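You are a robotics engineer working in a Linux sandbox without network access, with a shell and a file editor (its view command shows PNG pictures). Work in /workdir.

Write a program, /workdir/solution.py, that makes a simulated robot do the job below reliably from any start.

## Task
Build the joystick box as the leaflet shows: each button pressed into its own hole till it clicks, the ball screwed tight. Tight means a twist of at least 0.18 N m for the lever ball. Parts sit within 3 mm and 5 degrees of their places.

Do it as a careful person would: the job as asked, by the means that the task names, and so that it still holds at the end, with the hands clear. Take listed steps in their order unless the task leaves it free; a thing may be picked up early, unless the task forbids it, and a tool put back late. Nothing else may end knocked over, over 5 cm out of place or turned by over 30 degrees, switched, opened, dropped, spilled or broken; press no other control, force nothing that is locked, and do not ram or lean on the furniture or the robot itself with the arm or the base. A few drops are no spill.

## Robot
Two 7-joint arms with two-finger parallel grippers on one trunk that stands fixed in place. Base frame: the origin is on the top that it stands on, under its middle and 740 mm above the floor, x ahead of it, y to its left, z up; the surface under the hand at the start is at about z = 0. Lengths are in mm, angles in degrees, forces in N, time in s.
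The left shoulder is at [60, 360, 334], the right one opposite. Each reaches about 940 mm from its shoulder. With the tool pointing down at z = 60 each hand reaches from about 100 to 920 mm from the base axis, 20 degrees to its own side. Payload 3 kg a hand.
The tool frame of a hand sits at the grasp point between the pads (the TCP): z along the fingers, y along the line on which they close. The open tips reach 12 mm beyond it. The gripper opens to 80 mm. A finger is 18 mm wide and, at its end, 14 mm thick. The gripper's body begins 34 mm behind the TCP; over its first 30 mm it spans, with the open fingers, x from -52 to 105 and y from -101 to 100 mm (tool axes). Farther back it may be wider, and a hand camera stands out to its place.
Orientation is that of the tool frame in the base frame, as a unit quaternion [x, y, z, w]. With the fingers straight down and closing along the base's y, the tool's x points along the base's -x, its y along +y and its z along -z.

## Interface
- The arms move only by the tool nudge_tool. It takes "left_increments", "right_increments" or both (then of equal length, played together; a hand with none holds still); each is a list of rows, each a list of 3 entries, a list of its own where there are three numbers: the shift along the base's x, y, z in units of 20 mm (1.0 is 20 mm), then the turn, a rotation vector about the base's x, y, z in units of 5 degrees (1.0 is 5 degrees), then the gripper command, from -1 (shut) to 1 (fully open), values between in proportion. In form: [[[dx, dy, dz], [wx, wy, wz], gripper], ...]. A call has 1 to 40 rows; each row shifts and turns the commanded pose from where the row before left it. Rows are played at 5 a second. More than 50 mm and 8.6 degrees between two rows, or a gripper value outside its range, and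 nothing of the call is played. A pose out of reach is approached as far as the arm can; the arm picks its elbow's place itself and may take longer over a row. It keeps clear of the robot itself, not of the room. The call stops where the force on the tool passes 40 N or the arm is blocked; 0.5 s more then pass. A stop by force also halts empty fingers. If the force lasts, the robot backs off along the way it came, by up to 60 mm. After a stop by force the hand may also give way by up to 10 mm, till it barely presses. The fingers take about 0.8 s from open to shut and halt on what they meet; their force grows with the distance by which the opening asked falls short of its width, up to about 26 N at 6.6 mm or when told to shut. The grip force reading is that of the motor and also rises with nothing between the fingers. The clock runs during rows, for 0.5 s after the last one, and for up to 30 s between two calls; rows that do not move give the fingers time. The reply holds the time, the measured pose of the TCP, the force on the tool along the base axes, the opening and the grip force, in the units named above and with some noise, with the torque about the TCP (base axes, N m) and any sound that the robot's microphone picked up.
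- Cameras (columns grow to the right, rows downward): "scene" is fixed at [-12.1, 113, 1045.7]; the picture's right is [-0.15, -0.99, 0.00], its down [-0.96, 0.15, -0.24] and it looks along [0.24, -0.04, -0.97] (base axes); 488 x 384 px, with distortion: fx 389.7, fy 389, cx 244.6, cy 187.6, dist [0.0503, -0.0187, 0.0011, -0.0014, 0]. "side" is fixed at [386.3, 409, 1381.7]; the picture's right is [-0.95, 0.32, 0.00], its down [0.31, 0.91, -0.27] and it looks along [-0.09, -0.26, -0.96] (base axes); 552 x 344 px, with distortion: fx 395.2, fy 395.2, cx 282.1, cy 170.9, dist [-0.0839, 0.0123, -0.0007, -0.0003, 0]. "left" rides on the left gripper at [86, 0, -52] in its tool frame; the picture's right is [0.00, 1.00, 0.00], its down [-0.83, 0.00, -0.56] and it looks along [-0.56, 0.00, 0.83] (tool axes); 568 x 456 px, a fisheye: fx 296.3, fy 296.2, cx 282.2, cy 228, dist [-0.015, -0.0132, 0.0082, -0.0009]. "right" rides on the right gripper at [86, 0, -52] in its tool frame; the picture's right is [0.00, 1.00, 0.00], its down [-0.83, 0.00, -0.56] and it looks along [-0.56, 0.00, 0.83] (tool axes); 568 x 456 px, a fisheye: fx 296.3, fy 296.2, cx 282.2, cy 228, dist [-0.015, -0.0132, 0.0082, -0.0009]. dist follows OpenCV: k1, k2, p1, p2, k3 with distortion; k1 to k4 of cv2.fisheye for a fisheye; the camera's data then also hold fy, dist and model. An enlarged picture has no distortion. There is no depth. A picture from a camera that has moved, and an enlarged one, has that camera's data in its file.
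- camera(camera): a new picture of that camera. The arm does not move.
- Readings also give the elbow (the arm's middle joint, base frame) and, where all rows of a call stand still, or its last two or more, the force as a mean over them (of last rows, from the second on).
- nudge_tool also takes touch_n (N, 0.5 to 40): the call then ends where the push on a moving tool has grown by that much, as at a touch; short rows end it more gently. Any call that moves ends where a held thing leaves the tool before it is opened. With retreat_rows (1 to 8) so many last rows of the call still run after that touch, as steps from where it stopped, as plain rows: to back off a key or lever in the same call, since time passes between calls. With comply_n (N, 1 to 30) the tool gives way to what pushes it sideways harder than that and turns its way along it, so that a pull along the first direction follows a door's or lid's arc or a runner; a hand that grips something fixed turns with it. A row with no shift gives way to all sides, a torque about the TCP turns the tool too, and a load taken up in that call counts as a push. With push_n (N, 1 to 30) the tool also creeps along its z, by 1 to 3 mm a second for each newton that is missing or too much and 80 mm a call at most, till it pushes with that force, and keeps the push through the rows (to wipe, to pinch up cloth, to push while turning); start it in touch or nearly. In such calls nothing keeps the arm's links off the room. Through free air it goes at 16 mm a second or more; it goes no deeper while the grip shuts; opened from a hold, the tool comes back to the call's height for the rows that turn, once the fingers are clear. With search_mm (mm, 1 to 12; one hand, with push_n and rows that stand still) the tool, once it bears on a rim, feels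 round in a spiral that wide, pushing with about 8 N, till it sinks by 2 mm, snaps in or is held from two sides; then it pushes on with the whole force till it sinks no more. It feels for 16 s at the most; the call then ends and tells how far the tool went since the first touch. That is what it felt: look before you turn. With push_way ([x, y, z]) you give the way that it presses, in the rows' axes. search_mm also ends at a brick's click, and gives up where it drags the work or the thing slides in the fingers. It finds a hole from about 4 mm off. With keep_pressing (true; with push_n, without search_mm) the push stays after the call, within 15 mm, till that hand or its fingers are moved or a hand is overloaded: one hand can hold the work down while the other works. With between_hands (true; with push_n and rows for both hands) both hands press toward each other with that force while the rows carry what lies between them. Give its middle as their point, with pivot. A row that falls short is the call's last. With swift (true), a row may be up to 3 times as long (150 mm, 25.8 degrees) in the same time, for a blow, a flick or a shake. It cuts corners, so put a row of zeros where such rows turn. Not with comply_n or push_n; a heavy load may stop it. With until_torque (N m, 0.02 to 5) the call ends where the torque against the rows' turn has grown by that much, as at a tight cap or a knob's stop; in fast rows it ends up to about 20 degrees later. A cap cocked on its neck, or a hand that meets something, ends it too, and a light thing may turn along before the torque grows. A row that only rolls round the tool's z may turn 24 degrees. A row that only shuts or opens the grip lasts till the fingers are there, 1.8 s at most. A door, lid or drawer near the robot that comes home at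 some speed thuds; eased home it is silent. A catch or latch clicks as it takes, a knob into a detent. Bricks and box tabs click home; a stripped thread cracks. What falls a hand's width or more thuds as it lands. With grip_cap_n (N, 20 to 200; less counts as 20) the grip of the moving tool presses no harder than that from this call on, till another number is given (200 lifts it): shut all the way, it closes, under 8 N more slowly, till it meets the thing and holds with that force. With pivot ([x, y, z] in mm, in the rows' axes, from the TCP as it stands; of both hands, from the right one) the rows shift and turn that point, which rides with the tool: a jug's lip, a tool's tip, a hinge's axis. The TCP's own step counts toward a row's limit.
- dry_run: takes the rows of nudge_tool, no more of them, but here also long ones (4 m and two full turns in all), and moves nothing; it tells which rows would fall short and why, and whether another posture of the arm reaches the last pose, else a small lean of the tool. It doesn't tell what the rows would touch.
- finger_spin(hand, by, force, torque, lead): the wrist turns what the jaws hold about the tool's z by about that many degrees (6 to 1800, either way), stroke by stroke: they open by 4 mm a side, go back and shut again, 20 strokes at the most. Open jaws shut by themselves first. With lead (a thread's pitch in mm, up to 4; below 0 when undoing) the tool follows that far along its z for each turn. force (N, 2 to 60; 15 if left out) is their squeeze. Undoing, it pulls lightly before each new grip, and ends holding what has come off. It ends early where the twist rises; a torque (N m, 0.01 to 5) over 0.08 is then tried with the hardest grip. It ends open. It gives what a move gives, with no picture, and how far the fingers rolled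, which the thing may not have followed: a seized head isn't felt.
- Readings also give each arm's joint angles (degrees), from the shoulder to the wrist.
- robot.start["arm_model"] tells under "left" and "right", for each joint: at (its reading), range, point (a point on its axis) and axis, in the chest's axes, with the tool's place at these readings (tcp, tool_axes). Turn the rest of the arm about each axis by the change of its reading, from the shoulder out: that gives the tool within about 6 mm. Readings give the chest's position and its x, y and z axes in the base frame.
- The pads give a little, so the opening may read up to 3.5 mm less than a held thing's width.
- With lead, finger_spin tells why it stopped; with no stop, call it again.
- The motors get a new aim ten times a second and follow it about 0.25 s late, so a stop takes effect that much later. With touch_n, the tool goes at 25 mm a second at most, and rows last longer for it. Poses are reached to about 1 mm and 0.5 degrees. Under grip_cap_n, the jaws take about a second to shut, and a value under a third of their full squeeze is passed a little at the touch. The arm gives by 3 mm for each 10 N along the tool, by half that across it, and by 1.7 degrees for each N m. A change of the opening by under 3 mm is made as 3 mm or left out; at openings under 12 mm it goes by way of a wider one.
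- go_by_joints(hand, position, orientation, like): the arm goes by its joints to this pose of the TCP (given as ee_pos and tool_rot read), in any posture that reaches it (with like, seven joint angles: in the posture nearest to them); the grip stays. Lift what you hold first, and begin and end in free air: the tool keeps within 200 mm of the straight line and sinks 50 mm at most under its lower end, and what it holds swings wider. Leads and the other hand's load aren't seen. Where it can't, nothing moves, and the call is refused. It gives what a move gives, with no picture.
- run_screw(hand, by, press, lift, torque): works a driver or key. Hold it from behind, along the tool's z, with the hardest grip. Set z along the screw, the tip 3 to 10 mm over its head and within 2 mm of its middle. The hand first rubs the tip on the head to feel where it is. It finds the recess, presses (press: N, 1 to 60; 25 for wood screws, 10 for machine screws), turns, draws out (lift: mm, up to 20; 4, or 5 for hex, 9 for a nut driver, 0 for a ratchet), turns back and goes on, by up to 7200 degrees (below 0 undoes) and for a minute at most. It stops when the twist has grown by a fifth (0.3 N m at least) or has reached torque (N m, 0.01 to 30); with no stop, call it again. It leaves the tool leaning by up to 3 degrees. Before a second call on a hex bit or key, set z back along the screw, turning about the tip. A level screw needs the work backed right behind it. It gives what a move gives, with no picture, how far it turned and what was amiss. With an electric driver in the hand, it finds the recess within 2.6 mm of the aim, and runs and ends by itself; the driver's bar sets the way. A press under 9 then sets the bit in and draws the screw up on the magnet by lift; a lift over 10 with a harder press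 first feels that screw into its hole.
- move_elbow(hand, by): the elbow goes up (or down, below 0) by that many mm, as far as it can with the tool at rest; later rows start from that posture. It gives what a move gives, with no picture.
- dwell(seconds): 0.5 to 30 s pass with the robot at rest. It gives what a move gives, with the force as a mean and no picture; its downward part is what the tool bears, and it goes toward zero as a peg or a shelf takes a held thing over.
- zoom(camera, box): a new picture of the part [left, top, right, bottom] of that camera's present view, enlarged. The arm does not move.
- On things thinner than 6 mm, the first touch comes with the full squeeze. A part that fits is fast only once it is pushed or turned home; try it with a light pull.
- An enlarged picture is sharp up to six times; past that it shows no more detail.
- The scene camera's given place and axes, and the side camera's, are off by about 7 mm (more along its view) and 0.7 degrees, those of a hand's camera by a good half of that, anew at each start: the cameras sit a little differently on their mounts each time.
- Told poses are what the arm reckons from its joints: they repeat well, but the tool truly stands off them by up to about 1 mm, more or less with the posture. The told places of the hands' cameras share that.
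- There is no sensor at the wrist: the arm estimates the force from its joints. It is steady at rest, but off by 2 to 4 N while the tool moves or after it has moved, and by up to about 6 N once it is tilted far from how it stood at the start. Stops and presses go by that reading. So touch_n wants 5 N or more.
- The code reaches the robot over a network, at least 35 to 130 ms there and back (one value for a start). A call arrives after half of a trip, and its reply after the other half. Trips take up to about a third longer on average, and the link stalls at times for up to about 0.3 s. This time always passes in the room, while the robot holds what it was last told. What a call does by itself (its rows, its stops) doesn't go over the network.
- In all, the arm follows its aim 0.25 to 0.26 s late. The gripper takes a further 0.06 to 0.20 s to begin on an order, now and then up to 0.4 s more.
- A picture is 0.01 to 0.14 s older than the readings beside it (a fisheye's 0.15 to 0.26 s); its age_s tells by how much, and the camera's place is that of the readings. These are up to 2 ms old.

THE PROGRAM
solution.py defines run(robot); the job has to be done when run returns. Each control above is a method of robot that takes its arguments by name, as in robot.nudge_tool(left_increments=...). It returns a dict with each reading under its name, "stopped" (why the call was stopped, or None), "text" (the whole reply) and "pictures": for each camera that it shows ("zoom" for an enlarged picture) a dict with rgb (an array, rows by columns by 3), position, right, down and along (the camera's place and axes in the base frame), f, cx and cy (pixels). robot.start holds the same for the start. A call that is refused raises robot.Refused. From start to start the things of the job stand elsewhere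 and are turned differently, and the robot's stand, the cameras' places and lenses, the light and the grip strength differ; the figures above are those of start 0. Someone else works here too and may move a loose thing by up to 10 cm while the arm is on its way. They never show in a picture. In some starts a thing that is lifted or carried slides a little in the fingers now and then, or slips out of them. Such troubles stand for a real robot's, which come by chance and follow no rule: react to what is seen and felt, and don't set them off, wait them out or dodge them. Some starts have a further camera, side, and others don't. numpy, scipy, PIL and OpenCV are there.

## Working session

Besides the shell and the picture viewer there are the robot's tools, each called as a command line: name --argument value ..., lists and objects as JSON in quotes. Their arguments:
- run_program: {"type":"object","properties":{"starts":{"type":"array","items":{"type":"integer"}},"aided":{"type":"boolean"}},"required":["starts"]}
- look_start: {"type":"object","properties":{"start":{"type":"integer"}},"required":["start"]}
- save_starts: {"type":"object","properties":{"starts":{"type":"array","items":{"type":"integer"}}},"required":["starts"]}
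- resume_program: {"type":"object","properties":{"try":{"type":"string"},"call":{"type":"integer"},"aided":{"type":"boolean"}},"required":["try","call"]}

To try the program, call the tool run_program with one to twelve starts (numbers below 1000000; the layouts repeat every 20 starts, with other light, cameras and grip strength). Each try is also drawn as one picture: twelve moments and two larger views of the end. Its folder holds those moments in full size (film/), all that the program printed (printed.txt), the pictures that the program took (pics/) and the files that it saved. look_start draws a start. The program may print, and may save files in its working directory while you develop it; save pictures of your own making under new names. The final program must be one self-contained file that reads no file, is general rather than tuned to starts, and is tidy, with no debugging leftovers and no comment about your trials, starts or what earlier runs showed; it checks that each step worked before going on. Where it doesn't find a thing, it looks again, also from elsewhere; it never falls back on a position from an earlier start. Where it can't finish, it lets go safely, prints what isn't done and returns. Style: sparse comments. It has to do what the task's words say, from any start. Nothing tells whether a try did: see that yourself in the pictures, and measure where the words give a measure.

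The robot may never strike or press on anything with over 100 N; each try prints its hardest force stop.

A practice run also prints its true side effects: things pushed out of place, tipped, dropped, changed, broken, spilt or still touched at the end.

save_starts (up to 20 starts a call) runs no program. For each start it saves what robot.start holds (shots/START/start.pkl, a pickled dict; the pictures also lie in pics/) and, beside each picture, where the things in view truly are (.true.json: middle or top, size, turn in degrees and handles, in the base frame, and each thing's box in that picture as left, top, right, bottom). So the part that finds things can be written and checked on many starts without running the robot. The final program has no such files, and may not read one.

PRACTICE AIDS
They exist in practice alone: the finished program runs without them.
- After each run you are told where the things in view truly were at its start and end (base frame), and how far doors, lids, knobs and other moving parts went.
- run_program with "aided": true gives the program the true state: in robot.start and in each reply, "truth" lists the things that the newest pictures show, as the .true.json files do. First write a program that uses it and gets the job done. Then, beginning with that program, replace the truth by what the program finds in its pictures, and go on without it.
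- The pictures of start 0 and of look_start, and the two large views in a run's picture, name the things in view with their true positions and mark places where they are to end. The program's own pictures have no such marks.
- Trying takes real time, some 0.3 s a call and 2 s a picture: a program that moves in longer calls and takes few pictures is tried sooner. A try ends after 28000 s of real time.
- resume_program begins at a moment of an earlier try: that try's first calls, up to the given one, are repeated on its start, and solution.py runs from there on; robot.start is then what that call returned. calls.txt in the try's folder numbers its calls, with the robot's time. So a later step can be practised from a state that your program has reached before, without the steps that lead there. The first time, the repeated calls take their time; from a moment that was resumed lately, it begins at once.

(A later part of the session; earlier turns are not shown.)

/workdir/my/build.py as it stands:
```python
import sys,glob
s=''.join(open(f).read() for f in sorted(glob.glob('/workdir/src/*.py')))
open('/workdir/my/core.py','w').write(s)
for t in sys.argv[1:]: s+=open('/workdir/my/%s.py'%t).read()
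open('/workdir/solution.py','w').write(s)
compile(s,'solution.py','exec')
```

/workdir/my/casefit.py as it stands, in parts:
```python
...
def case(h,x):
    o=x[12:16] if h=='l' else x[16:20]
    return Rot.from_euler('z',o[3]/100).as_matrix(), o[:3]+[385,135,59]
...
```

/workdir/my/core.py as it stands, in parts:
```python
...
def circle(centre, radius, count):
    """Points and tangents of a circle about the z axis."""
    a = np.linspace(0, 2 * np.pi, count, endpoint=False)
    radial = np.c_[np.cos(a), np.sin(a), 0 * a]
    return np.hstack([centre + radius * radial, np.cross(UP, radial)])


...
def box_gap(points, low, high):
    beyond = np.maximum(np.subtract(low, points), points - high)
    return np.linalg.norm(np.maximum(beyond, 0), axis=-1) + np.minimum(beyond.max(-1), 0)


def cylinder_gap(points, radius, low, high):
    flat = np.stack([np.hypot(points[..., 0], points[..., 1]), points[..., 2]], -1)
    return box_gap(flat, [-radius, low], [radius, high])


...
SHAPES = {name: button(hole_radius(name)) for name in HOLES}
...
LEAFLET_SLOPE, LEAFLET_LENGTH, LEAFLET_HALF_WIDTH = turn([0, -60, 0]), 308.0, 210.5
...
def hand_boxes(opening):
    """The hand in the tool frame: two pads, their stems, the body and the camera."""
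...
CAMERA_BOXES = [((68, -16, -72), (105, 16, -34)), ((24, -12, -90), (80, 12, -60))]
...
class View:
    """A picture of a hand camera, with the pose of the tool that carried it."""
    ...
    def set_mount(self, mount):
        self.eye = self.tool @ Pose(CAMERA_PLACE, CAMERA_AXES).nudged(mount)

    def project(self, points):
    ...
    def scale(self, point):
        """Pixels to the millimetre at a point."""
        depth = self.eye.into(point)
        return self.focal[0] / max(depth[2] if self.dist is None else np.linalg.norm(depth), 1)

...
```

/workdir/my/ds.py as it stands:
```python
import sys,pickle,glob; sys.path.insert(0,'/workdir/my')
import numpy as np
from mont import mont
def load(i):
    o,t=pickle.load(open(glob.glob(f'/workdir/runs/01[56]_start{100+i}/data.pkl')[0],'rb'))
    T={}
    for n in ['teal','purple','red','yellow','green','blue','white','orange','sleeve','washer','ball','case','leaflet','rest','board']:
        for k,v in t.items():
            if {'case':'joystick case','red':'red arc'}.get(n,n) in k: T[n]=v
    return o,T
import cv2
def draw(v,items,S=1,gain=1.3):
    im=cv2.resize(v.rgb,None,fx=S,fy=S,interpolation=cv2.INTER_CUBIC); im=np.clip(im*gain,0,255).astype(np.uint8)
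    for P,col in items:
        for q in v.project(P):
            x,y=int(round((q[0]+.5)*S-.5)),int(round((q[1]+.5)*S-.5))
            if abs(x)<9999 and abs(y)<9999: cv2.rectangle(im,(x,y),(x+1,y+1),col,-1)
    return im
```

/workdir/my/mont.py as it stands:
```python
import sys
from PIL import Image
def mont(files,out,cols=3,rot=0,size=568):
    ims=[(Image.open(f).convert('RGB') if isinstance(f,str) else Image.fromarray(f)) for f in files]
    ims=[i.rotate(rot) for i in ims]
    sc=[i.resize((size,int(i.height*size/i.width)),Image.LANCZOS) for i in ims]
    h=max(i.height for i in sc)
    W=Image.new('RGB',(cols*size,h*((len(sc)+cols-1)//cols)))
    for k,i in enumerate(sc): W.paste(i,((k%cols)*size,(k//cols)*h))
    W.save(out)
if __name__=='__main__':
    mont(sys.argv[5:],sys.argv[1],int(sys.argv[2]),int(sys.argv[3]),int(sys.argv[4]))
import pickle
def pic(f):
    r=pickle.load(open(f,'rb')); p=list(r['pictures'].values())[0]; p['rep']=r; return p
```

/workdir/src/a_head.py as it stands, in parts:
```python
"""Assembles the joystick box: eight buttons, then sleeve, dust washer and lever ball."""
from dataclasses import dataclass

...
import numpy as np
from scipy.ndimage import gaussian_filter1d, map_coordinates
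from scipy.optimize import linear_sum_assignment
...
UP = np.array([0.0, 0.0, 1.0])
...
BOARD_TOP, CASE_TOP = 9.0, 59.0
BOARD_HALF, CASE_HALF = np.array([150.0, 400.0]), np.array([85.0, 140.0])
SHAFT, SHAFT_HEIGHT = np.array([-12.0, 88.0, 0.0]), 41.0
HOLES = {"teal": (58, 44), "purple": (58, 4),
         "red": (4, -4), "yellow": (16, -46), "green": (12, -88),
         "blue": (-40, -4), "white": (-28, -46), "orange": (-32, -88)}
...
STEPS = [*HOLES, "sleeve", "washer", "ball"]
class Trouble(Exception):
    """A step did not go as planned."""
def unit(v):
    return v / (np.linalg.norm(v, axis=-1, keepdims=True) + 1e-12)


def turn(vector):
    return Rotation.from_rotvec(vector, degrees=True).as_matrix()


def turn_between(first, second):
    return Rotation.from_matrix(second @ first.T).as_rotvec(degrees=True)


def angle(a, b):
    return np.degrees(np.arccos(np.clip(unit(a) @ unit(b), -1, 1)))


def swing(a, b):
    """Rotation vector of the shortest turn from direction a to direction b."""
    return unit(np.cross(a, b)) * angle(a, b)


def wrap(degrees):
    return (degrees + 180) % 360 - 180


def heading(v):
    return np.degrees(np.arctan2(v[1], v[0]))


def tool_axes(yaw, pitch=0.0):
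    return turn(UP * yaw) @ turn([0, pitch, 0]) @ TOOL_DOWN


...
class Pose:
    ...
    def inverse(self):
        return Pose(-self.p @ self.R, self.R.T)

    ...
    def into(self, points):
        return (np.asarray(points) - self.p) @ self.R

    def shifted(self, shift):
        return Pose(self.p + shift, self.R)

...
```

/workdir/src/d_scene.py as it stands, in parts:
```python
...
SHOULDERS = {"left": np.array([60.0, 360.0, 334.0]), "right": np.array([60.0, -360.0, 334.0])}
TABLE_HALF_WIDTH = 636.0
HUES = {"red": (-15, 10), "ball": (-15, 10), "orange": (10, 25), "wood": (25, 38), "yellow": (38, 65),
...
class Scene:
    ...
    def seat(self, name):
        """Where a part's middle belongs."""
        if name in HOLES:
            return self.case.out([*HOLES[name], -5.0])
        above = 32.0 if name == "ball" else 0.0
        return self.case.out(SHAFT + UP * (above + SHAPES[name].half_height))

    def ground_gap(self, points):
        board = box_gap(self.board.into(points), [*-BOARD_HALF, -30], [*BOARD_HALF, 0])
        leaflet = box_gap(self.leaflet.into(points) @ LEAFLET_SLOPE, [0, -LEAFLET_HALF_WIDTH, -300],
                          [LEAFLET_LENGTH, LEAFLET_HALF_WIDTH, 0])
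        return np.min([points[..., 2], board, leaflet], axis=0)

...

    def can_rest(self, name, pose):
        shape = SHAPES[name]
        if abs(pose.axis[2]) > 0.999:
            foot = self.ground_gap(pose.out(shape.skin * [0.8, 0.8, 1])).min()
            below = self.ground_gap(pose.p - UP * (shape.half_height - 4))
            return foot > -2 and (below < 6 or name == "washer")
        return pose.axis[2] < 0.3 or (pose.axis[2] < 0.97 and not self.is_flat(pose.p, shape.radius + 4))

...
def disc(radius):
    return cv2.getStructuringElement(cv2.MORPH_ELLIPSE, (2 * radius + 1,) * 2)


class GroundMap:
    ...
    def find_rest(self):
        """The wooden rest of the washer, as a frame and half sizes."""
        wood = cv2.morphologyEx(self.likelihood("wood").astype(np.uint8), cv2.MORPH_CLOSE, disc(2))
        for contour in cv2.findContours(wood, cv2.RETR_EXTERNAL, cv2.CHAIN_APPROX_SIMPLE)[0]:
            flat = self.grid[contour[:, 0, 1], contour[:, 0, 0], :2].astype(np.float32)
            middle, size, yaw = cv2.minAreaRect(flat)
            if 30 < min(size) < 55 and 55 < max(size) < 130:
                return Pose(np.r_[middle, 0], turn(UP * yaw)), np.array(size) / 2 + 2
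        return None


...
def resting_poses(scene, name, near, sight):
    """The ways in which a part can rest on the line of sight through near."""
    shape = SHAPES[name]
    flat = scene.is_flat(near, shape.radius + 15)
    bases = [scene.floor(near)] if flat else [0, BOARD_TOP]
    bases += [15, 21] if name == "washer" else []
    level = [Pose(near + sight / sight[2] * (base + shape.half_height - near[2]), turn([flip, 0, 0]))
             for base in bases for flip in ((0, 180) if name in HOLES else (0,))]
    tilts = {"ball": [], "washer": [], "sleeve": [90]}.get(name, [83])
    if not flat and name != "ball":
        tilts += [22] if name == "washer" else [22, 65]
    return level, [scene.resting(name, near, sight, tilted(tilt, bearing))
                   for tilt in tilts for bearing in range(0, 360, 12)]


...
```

View /workdir/my/m1.png

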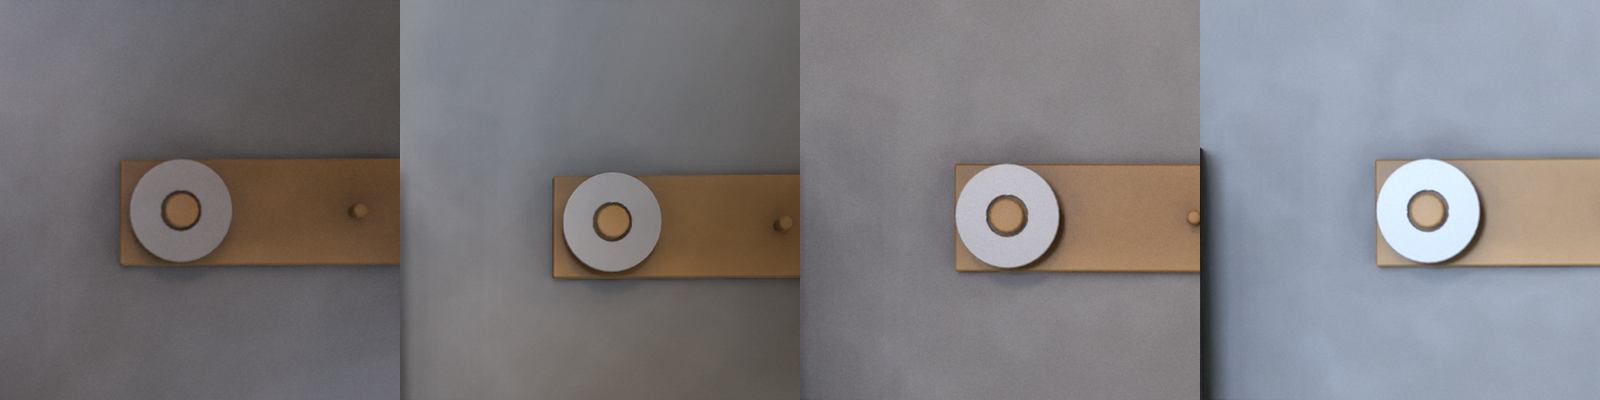

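```bash
cd /workdir && python3 - <<'E'
s=open('src/d_scene.py').read()
a=s.index('    def ground_gap'); b=s.index('    def can_rest')
s=s[:a]+'''    def floor_gap(self, points):
        return np.minimum(points[..., 2], box_gap(self.board.into(points), [*-BOARD_HALF, -30], [*BOARD_HALF, 0]))

    def leaflet_gap(self, points):
        return box_gap(self.leaflet.into(points) @ LEAFLET_SLOPE, [0, -LEAFLET_HALF_WIDTH, -300],
                       [LEAFLET_LENGTH, LEAFLET_HALF_WIDTH, 0])

    def ground_gap(self, points):
        return np.minimum(self.floor_gap(points), self.leaflet_gap(points))

    def floor(self, points):
        return BOARD_TOP * np.all(np.abs(self.board.into(points)[..., :2]) < BOARD_HALF, axis=-1)

    def is_flat(self, near, radius):
        ring = circle(near, radius, 16)[:, :3]
        ring[:, 2] = self.floor(ring) + 5
        return np.ptp(ring[:, 2]) == 0 and self.ground_gap(ring).min() > 4.9

    def is_over_rest(self, point):
        return self.rest is not None and np.all(np.abs(self.rest[0].into(point)[:2]) < self.rest[1] + [25, 0])

    def gap(self, points, without=None):
        """How far each point is from all that stands on the table, and from the walls."""
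        on_case = self.case.into(points)
        lever = (18, 0, 66) if "ball" in self.fitted else (7, 0, SHAFT_HEIGHT)
        gaps = [self.leaflet_gap(points),
                TABLE_HALF_WIDTH - np.abs(self.board.into(points)[..., 1]),
                box_gap(on_case, [*-CASE_HALF, -60], [*CASE_HALF, 0]),
                cylinder_gap(on_case - SHAFT, *lever),
                box_gap(points, [-60, -50, 0], [60, 50, 2000]),
                box_gap(points, [0, -30, 60], [85, 30, 170])]
        if self.rest is not None:
            frame, half = self.rest
            gaps.append(box_gap(frame.into(points), [*-half, 0], [*half, 14 if without == "washer" else 25]))
        placed = {name: Pose(self.seat(name), np.eye(3)) for name in self.fitted if name in HOLES}
        for name, pose in {**self.loose, **placed}.items():
            if name != without:
                shape = SHAPES[name]
                gaps.append(cylinder_gap(pose.into(points), shape.radius, -shape.half_height, shape.half_height))
        return np.min(gaps, axis=0)

'''+s[b:]
s=s.replace('''cv2.MORPH_CLOSE, disc(2))
        for contour''','''cv2.MORPH_CLOSE, disc(8))
        for contour''').replace('''                return Pose(np.r_[middle, 0], turn(UP * yaw)), np.array(size) / 2 + 2''','''                return Pose(np.r_[middle, 0], turn(UP * (yaw + 90 * (size[0] < size[1])))), np.sort(size)[::-1] / 2 + 2''')
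s=s.replace('''    bases += [15, 21] if name == "washer" else []
''','''    if name == "washer" and (scene.rest is None or scene.is_over_rest(near)):
        bases = [WASHER_REST] + bases * (scene.rest is None)
''').replace('TABLE_HALF_WIDTH = 636.0','TABLE_HALF_WIDTH, WASHER_REST = 636.0, 21.0')
open('src/d_scene.py','w').write(s)
E
cat > src/e_arm.py <<'E'


def easy_yaw(hand, place):
    """The tool's heading at which the last joint stands in the middle of its range."""
    return heading(place - SHOULDERS[hand]) + (45 if hand == "right" else -45)


def lean_and_yaw(hand, pose):
    lean = swing(-UP, pose.axis)
    yaw, easy = heading(-(turn(-lean) @ pose.R)[:, 0]), easy_yaw(hand, pose.p)
    return lean, easy + wrap(yaw - easy)


def glide(hand, start, end, step=45.0):
    """Poses from start to end that ease in and out and turn the wrist the way that it can go."""
    (lean, yaw), (last_lean, last_yaw) = lean_and_yaw(hand, start), lean_and_yaw(hand, end)
    size = max(np.linalg.norm(end.p - start.p) / step, (np.linalg.norm(last_lean - lean) + abs(last_yaw - yaw)) / 8.4)
    ramp = min(3, int(size + 0.5))
    count = int(np.ceil(size)) + ramp or 1
    speed = np.minimum(np.minimum(np.arange(1, count + 1), np.arange(count, 0, -1)), ramp + 1)
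    return [Pose(start.p + t * (end.p - start.p),
                 turn(lean + t * (last_lean - lean)) @ tool_axes(yaw + t * (last_yaw - yaw)))
            for t in np.cumsum(speed) / speed.sum()]


class Arm:
    def __init__(self, robot, hand):
        self.robot, self.hand = robot, hand
        self.mount, self.opening = np.zeros(6), 80.0
        self.holds = self.held = None
        self.read(robot.start)
        self.aim = self.pose

    def read(self, reply):
        self.pose = Pose(np.array(reply[f"{self.hand}_ee_pos"], float),
                         Rotation.from_quat(reply[f"{self.hand}_tool_rot"]).as_matrix())
        self.width = reply[f"{self.hand}_grip_width"]

    def rows(self, path):
        return {f"{self.hand}_increments": [
            [((end.p - start.p) / 20).tolist(), (turn_between(start.R, end.R) / 5).tolist(), self.opening / 40 - 1]
            for start, end in zip([self.aim, *path], path)]}

    def reaches(self, path):
        path = path[::-1][::len(path) // 40 + 1][::-1]
        return "fall short" not in self.robot.dry_run(**self.rows(path))["text"]

    def follow(self, path, **options):
        for first in range(0, len(path), 40):
            part = path[first:first + 40]
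            reply = self.robot.nudge_tool(**self.rows(part), **options)
            self.read(reply)
            self.aim = part[-1]
            if reply["stopped"]:
                break
        if reply["stopped"] or not self.is_at(self.aim, 3, 2):
            self.aim = self.pose
        if self.holds and self.width < 5:
            name, self.holds = self.holds, None
            raise Trouble(f"the {name} part slipped out of the fingers")
        if reply["stopped"] and not options:
            raise Trouble(reply["stopped"])
        return reply

    def is_at(self, pose, distance, degrees):
        return (np.linalg.norm(pose.p - self.pose.p) < distance
                and np.linalg.norm(turn_between(self.pose.R, pose.R)) < degrees)

    def shift(self, by, step=20.0, **options):
        count = max(1, int(np.ceil(np.linalg.norm(by) / step)))
        path = [self.aim.shifted(by * (i + 1) / count) for i in range(count)]
        return self.follow(path + path[-1:], **options)

    def move(self, goal, step=20.0):
        path = glide(self.hand, self.aim, goal, step)
        self.follow(path + path[-1:])

    def settle(self, goal, within):
        """Takes out what the hand lacks of a nearby goal."""
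        for _ in range(4):
            if np.linalg.norm((goal.p - self.pose.p) * [1, 1, 0.5]) < within:
                break
            self.shift(goal.p - self.pose.p, 10)

    def stay(self, rows, **options):
        return self.follow([self.aim] * rows, **options)

    def grip(self, opening):
        self.opening = float(np.clip(opening, 0, 80))
        self.stay(2)

    def let_go(self, opening):
        self.holds = None
        self.grip(opening)

    def view(self, reply, key):
        return View(reply["pictures"][key], self.pose.p, self.mount, self.width)

    def look(self):
        return self.view(self.robot.camera(camera=self.hand), self.hand)

    def zoom(self, point, radius):
        """An enlarged picture of what lies within radius of a point."""
        wide = self.robot.start["pictures"][self.hand]
        lens = View(wide, self.pose.p, self.mount, self.width)
        lens.tool = self.pose
        lens.set_mount(self.mount)
        size = np.array(wide["rgb"].shape[1::-1])
        half = int(np.clip(radius * lens.scale(point), 47, 0.4 * size.min()))
        middle = np.clip(lens.project(point), half + 1, size - half - 1).astype(int)
        box = [int(edge) for edge in (*(middle - half), *(middle + half))]
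        return self.view(self.robot.zoom(camera=self.hand, box=box), "zoom")
E
cat > src/f_plan.py <<'E'


UPPER_ARM, FOREARM = 326.6, 392.8
STANDOFF, HOVER = 65.0, 22.0
# Per kind of part: the width where it is gripped, that place along its axis, how far behind it the TCP
# may stay, and the leans of the tool against its axis with which it can be fitted.
GRIPS = {name: (2 * SHAPES[name].radius, [8], [5], (-20, 35)) for name in HOLES}
GRIPS["sleeve"] = (14.0, [11, 0], [0, 7, 13], (-20, 80))
GRIPS["washer"] = (38.0, [0], [7.5, 11.5], (-10, 20))
GRIPS["ball"] = (35.0, [SHAPES["ball"].middle[2]], [0], (-3, 3))
# How far above its seat a part first meets the case or the shaft, and how far above it it is let go.
ENTRIES = {**dict.fromkeys(HOLES, (20, 13)), "sleeve": (41, 1), "washer": (41, 5), "ball": (9, 0)}


def box_points(low, high, spacing):
    """Points on the edges of a box and on the face that looks along z."""
    axes = [np.linspace(a, b, int(np.ceil((b - a) / spacing)) + 1) for a, b in zip(low, high)]
    points = np.stack(np.meshgrid(*axes), -1).reshape(-1, 3)
    faces = (np.isclose(points, low) | np.isclose(points, high)).sum(1)
    return points[(faces > 1) | np.isclose(points[:, 2], high[2])]


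@lru_cache
def hand_points(opening):
    """Points on the hand, and the margin that each wants."""
    boxes = [(box, 7, 0) for box in hand_boxes(opening)[:2]] + [(box, 12, 1) for box in hand_boxes(opening)[2:6]]
    boxes += [(box, 15, 3) for box in hand_boxes(opening)[6:] + CAMERA_BOXES]
    parts = [(box_points(*box, spacing), margin) for box, spacing, margin in boxes]
    return (np.vstack([points for points, _ in parts]),
            np.concatenate([np.full(len(points), margin) for points, margin in parts]))


def wrist_place(hand, places, tails):
    inward = (SHOULDERS[hand] - places) * [1, 1, 0]
    return places + 207 * tails + 88 * unit(inward - tails * (inward * tails).sum(-1, keepdims=True))


def arm_balls(hand, places, tails):
    """Balls that wrap the wrist, the forearm and the raised elbow."""
    wrist = wrist_place(hand, places, tails)
    reach = wrist - SHOULDERS[hand]
    length = np.linalg.norm(reach, axis=-1, keepdims=True)
    along = np.clip((UPPER_ARM ** 2 - FOREARM ** 2 + length ** 2) / (2 * length), -UPPER_ARM, UPPER_ARM)
    raised = unit(UP - reach * reach[:, 2:] / length ** 2)
    elbow = SHOULDERS[hand] + along * reach / length + np.sqrt(UPPER_ARM ** 2 - along ** 2) * raised
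    centres = [places + behind * tails for behind in (135, 175, 215, 260)] + [wrist, (wrist + elbow) / 2, elbow]
    return np.stack(centres, 1), np.array([50, 55, 68, 68, 75, 75, 90])


def room(scene, hand, poses, opening, without=None, load=None):
    """The clearance of arm, hand and load at each pose. The floor is known well, so its gap counts fourfold."""
    places, axes = np.array([pose.p for pose in poses]), np.array([pose.R for pose in poses])
    points, margins = hand_points(round(opening))
    if load is not None:
        points, margins = np.vstack([points, load]), np.r_[margins, np.zeros(len(load))]
    centres, radii = arm_balls(hand, places, -axes[:, :, 2])
    points = np.concatenate([places[:, None] + points @ axes.transpose(0, 2, 1), centres], 1)
    margins = np.r_[margins, radii]
    return np.minimum(scene.gap(points, without) - margins, 4 * (scene.floor_gap(points) - margins)).min(1)


def strain(hand, pose):
    """How awkward a pose is for an arm."""
    lean, yaw = lean_and_yaw(hand, pose)
    twist = abs(yaw - easy_yaw(hand, pose.p))
    reach = np.linalg.norm(wrist_place(hand, pose.p, -pose.axis) - SHOULDERS[hand])
    if twist > 155 or not 195 < reach < 712:
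        return np.inf
    return (1.5 * (twist / 100) ** 2 + np.linalg.norm(lean) / 30
            + max(0, 290 - reach) / 25 + max(0, reach - 560) / 60)


def find_route(scene, arm, stops, without=None):
    """A clear path that the arm can follow to the first of the stops, if it can go on to the others too."""
    hand, start, goal = arm.hand, arm.aim, stops[0]
    load = arm.held.out(SHAPES[arm.holds].skin[::3]) if arm.holds else None
    opening = arm.width if arm.holds else arm.opening
    shoulder = SHOULDERS[hand] * [1, 1, 0]

    def raised(pose, height, out=0):
        radial = pose.p * [1, 1, 0] - shoulder
        return Pose(shoulder + unit(radial) * max(out, np.linalg.norm(radial)) + UP * max(height, pose.p[2]), pose.R)

    middle = raised(Pose((start.p + goal.p) / 2, start.R), 300, 380).p
    hub = Pose(np.r_[min(middle[0], scene.leaflet.p[0] - 100), middle[1:]], tool_axes(easy_yaw(hand, middle)))
    detours = [[], *([raised(start, height, out), raised(goal, height, out)]
                     for height, out in ((150, 0), (160, 310), (220, 320))),
               [raised(start, 200, 320), hub, raised(goal, 200, 320)]]
    onward = [pose for a, b in zip(stops, stops[1:]) for pose in glide(hand, a, b)]
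    needed = min(15, room(scene, hand, [start, goal], opening, without, load).min() - 2)
    for detour in detours:
        corners = [start, *detour, goal]
        legs = [(a, b) for a, b in zip(corners, corners[1:]) if b is goal or np.linalg.norm(a.p - b.p) > 1]
        dense = [pose for a, b in legs for pose in glide(hand, a, b, 20)]
        far = [min(np.linalg.norm(pose.p - end.p) for end in (start, goal)) > 50 for pose in dense]
        if np.all(room(scene, hand, dense, opening, without, load) >= np.where(far, 15, needed)):
            path = [pose for a, b in legs for pose in glide(hand, a, b, 30 if arm.holds else 45)]
            if arm.reaches(path + onward):
                return path
    return None


def grasps(name, part):
    """The ways to grip a part across its axis: their cost, the tool's pose and its lean against that axis."""
    _, places, backs, (least, most) = GRIPS[name]
    for end in (1, -1) if name == "sleeve" else (1,):
        axis = end * part.axis
        across = unit(np.cross(UP, axis + [1e-4, 0, 0]))
        frame = np.c_[np.cross(across, axis), across, axis]
        for yaw, lean in product(range(0, 360, 15), range(-130, 131, 5)):
            if lean % 10 and angle(axis, UP) < 10:
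                continue
            axes = frame @ tool_axes(yaw, lean)
            if axes[2, 2] > -0.55 or abs(axes[2, 1]) > 0.36:
                continue
            cost = abs(lean) / 12 + 6 * abs(axes[2, 1])
            if not least <= lean <= most:
                cost = 8 + 6 * abs(axes[2, 1]) + min(0.4 * max(0, -25 - lean, lean - 50), 10)
            for (i, place), (j, back) in product(enumerate(places), enumerate(backs)):
                yield cost + i + j, Pose(part.p + axis * place - axes[:, 2] * back, axes), lean


def rank_grasps(scene, name, active):
    """Grasps with room for the hand, best first, as hand and tool pose."""
    options = list(grasps(name, scene.loose[name]))
    ranked = []
    for hand in SHOULDERS:
        costs = np.array([cost + strain(hand, tool) + 0.7 * (hand != active) for cost, tool, _ in options])
        best = [i for i in np.argsort(costs)[:400] if np.isfinite(costs[i])]
        if best:
            gaps = room(scene, hand, [options[i][1] for i in best], GRIPS[name][0] + 12, name)
            ranked += [(costs[i] + 0.8 * max(0, 10 - gap), hand, options[i][1])
                       for i, gap in zip(best, gaps) if gap > 1.5]
    return [(hand, tool) for _, hand, tool in sorted(ranked, key=lambda option: option[0])]


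def holding_at(held, place, yaw, tilt=0.0):
    """The tool's pose that has a held part's middle at a place, its axis upright or tilted about the jaws."""
    axes = tool_axes(0)
    axes = turn(UP * yaw) @ turn([0, tilt, 0]) @ turn(swing(axes @ held.axis, UP)) @ axes
    return Pose(place - axes @ held.p, axes)


def lean_in_hand(held):
    """The pitch that the tool needs to have a held part upright."""
    return np.degrees(np.arctan2(held.axis[0], -held.axis[2]))


def free_places(scene, near):
    """Flat places with room all round, nearest first."""
    grid = np.array([[x, y, 0.0] for x in range(220, 500, 30) for y in range(-380, 460, 30)])
    grid[:, 2] = scene.floor(grid)
    gaps = scene.gap(grid + UP * 15)
    reach = np.min([np.linalg.norm((grid - shoulder)[:, :2], axis=1) for shoulder in SHOULDERS.values()], axis=0)
    cost = np.linalg.norm(grid - near, axis=1) + 6 * np.maximum(0, 110 - gaps) + 4 * np.maximum(0, 320 - reach)
    return [grid[i] for i in np.argsort(cost) if gaps[i] > 45 and scene.is_flat(grid[i], 40)]
E
sed -i 's/^from dataclasses import dataclass/from dataclasses import dataclass\nfrom functools import lru_cache\nfrom itertools import product/; s/gaussian_filter1d, map_coordinates/gaussian_filter1d/; /linear_sum_assignment/d' src/a_head.py
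python3 my/build.py; cd my; cat > p1.py <<'E'
from ds import *; from core import *; import time
S=pickle.load(open('scenes.pkl','rb')); F=pickle.load(open('fits.pkl','rb'))
for i in range(20):
    sc=S[i]; sc.loose={r[1]:r[2] for r in F if r[0]==i}; s=f'L{i} '; t0=time.time()
    for n in STEPS:
        g=rank_grasps(sc,n,'right'); part=sc.loose[n]
        if not g: s+=f'{n}:NONE '
        else:
            h,t=g[0]; lean=lean_in_hand(t.inverse()@part); gap=room(sc,h,[t],GRIPS[n][0]+12,n)[0]
            if abs(lean)>1 or gap<9 or strain(h,t)>2: s+=f'{n}({part.p[0]:.0f},{part.p[1]:.0f},t{angle(part.axis,UP):.0f}):{h[0]} l{lean:.0f} g{gap:.0f} s{strain(h,t):.1f} n{len(g)}| '
        del sc.loose[n]; sc.fitted.append(n)
    print(s,f'{time.time()-t0:.0f}s')
E
OMP_NUM_THREADS=1 python3 p1.py
```

```text
L0 teal(317,-280,t86):r l60 g8 s3.7 n49| white(114,-127,t0):l l-20 g16 s1.1 n43| washer(325,362,t0):r l-0 g8 s2.2 n155| ball(347,473,t0):l l0 g14 s2.5 n76|  4s
L1 red(210,-261,t0):l l-20 g9 s0.7 n15| blue(432,-344,t83):r l60 g28 s1.1 n38| orange(256,-345,t83):r l125 g22 s3.7 n11| washer(326,310,t0):r l-0 g7 s1.8 n199| ball(365,411,t0):l l0 g13 s2.2 n71|  4s
L2 purple(507,-119,t0):r l-0 g9 s0.1 n83| red(137,-215,t0):l l30 g17 s3.5 n48| green(184,150,t0):r l-10 g12 s0.3 n121| orange(331,-391,t0):r l20 g53 s1.5 n175| sleeve(493,142,t0):l l10 g9 s1.1 n43| washer(324,311,t0):r l-0 g7 s1.8 n187|  5s
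L3 purple(522,-6,t0):r l0 g9 s0.9 n12| red(197,-263,t0):l l-20 g12 s0.7 n67| white(117,-162,t0):l l-20 g13 s0.8 n69| washer(325,312,t0):r l-0 g7 s1.5 n176|  5s
L4 white(145,-214,t0):l l-20 g8 s0.9 n58| washer(276,361,t0):r l10 g6 s3.2 n54| ball(300,477,t0):l l-0 g13 s3.9 n70|  5s
L5 red(194,-145,t83):l l-85 g11 s0.5 n20| yellow(440,-344,t83):r l60 g29 s1.0 n30| green(211,-26,t22):r l-10 g14 s1.4 n202| white(231,-271,t0):l l-10 g11 s0.4 n106| washer(326,310,t0):r l-0 g7 s1.8 n183|  5s
L6 red(246,-398,t0):l l-20 g15 s2.6 n63| yellow(363,-403,t0):r l0 g40 s2.1 n221| green(156,-121,t0):l l-10 g14 s0.6 n137| white(108,-231,t0):r l50 g35 s3.0 n39| sleeve(518,55,t0):r l10 g10 s1.4 n63| washer(322,209,t0):r l10 g9 s0.8 n259|  5s
L7 red(194,-154,t83):l l-85 g11 s0.7 n34| yellow(284,-343,t0):l l-10 g15 s1.5 n141| green(236,178,t0):r l-0 g9 s0.1 n62| white(196,-260,t83):r l-35 g23 s5.4 n16| washer(325,311,t0):r l-0 g7 s1.5 n189|  4s
L8 red(263,-301,t0):l l-10 g11 s0.8 n132| white(90,-135,t0):l l30 g16 s3.1 n28| washer(325,312,t0):r l0 g7 s1.8 n168|  4s
L9 red(156,-236,t0):l l-20 g6 s1.0 n26| yellow(301,-445,t83):r l60 g19 s3.3 n27| green(198,-220,t83):r l-35 g23 s5.4 n19| sleeve(417,148,t0):r l10 g8 s0.6 n61| washer(325,210,t0):r l10 g14 s0.8 n82|  4s
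L10 purple(459,-90,t0):r l10 g6 s1.0 n22| red(192,-285,t0):l l-20 g10 s1.2 n65| green(130,-34,t0):r l-20 g7 s1.8 n13| white(151,-130,t83):l l-95 g11 s0.8 n24| washer(275,311,t0):r l-0 g5 s1.1 n112|  4s
L11 red(211,-161,t22):l l-20 g14 s0.6 n177| green(242,110,t0):r l-0 g9 s0.2 n95| blue(403,-288,t80):r l55 g20 s1.2 n50| washer(325,362,t0):r l0 g7 s2.7 n159|  5s
L12 purple(501,106,t0):l l20 g2 s1.1 n4| red(209,-293,t21):r l25 g11 s5.8 n68| yellow(272,-340,t0):l l-10 g13 s1.5 n113| white(166,-202,t0):l l-20 g14 s0.7 n80| washer(324,313,t0):r l-0 g7 s1.5 n215|  4s
L13 red(199,-288,t83):r l-35 g23 s5.4 n13| yellow(350,-435,t83):r l60 g29 s1.9 n32| white(295,-364,t0):l l-10 g16 s1.9 n165| washer(325,210,t0):r l10 g11 s0.7 n266| ball(354,373,t0):r l0 g14 s2.5 n211|  4s
L14 teal(243,-353,t83):r l125 g12 s4.1 n3| red(149,-270,t83):r l-40 g7 s5.4 n9| white(68,-171,t0):r l30 g15 s6.6 n28| washer(275,311,t0):r l-0 g3 s1.1 n100| ball(290,437,t0):l l10 g8 s4.3 n51|  4s
L15 red(233,-240,t0):l l-10 g16 s0.3 n151| white(140,-188,t0):l l-20 g10 s0.7 n72| orange(293,-330,t21):l l-20 g9 s1.7 n212| sleeve:NONE washer(325,311,t0):r l-0 g7 s1.4 n212| ball(276,459,t0):l l10 g8 s3.8 n74|  5s
L16 red:NONE orange(195,-249,t83):r l-35 g23 s5.4 n16| washer(328,360,t0):r l0 g6 s2.2 n189|  5s
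L17 red(111,-209,t0):r l30 g35 s4.7 n43| green:NONE white(258,-299,t0):l l-10 g11 s0.7 n127| washer(275,261,t0):r l0 g7 s0.7 n120| ball(353,370,t0):r l0 g12 s2.4 n186|  4s
L18 yellow(219,-289,t0):l l-20 g14 s0.7 n67| green(116,62,t0):r l-20 g11 s1.0 n33| white(139,-237,t0):l l30 g10 s3.2 n40| washer(327,362,t0):r l0 g8 s2.6 n164|  4s
L19 red(107,-191,t0):r l30 g28 s4.1 n52| washer(324,312,t0):r l-0 g7 s1.4 n214| ball(267,447,t0):l l10 g9 s4.3 n64|  4s
```

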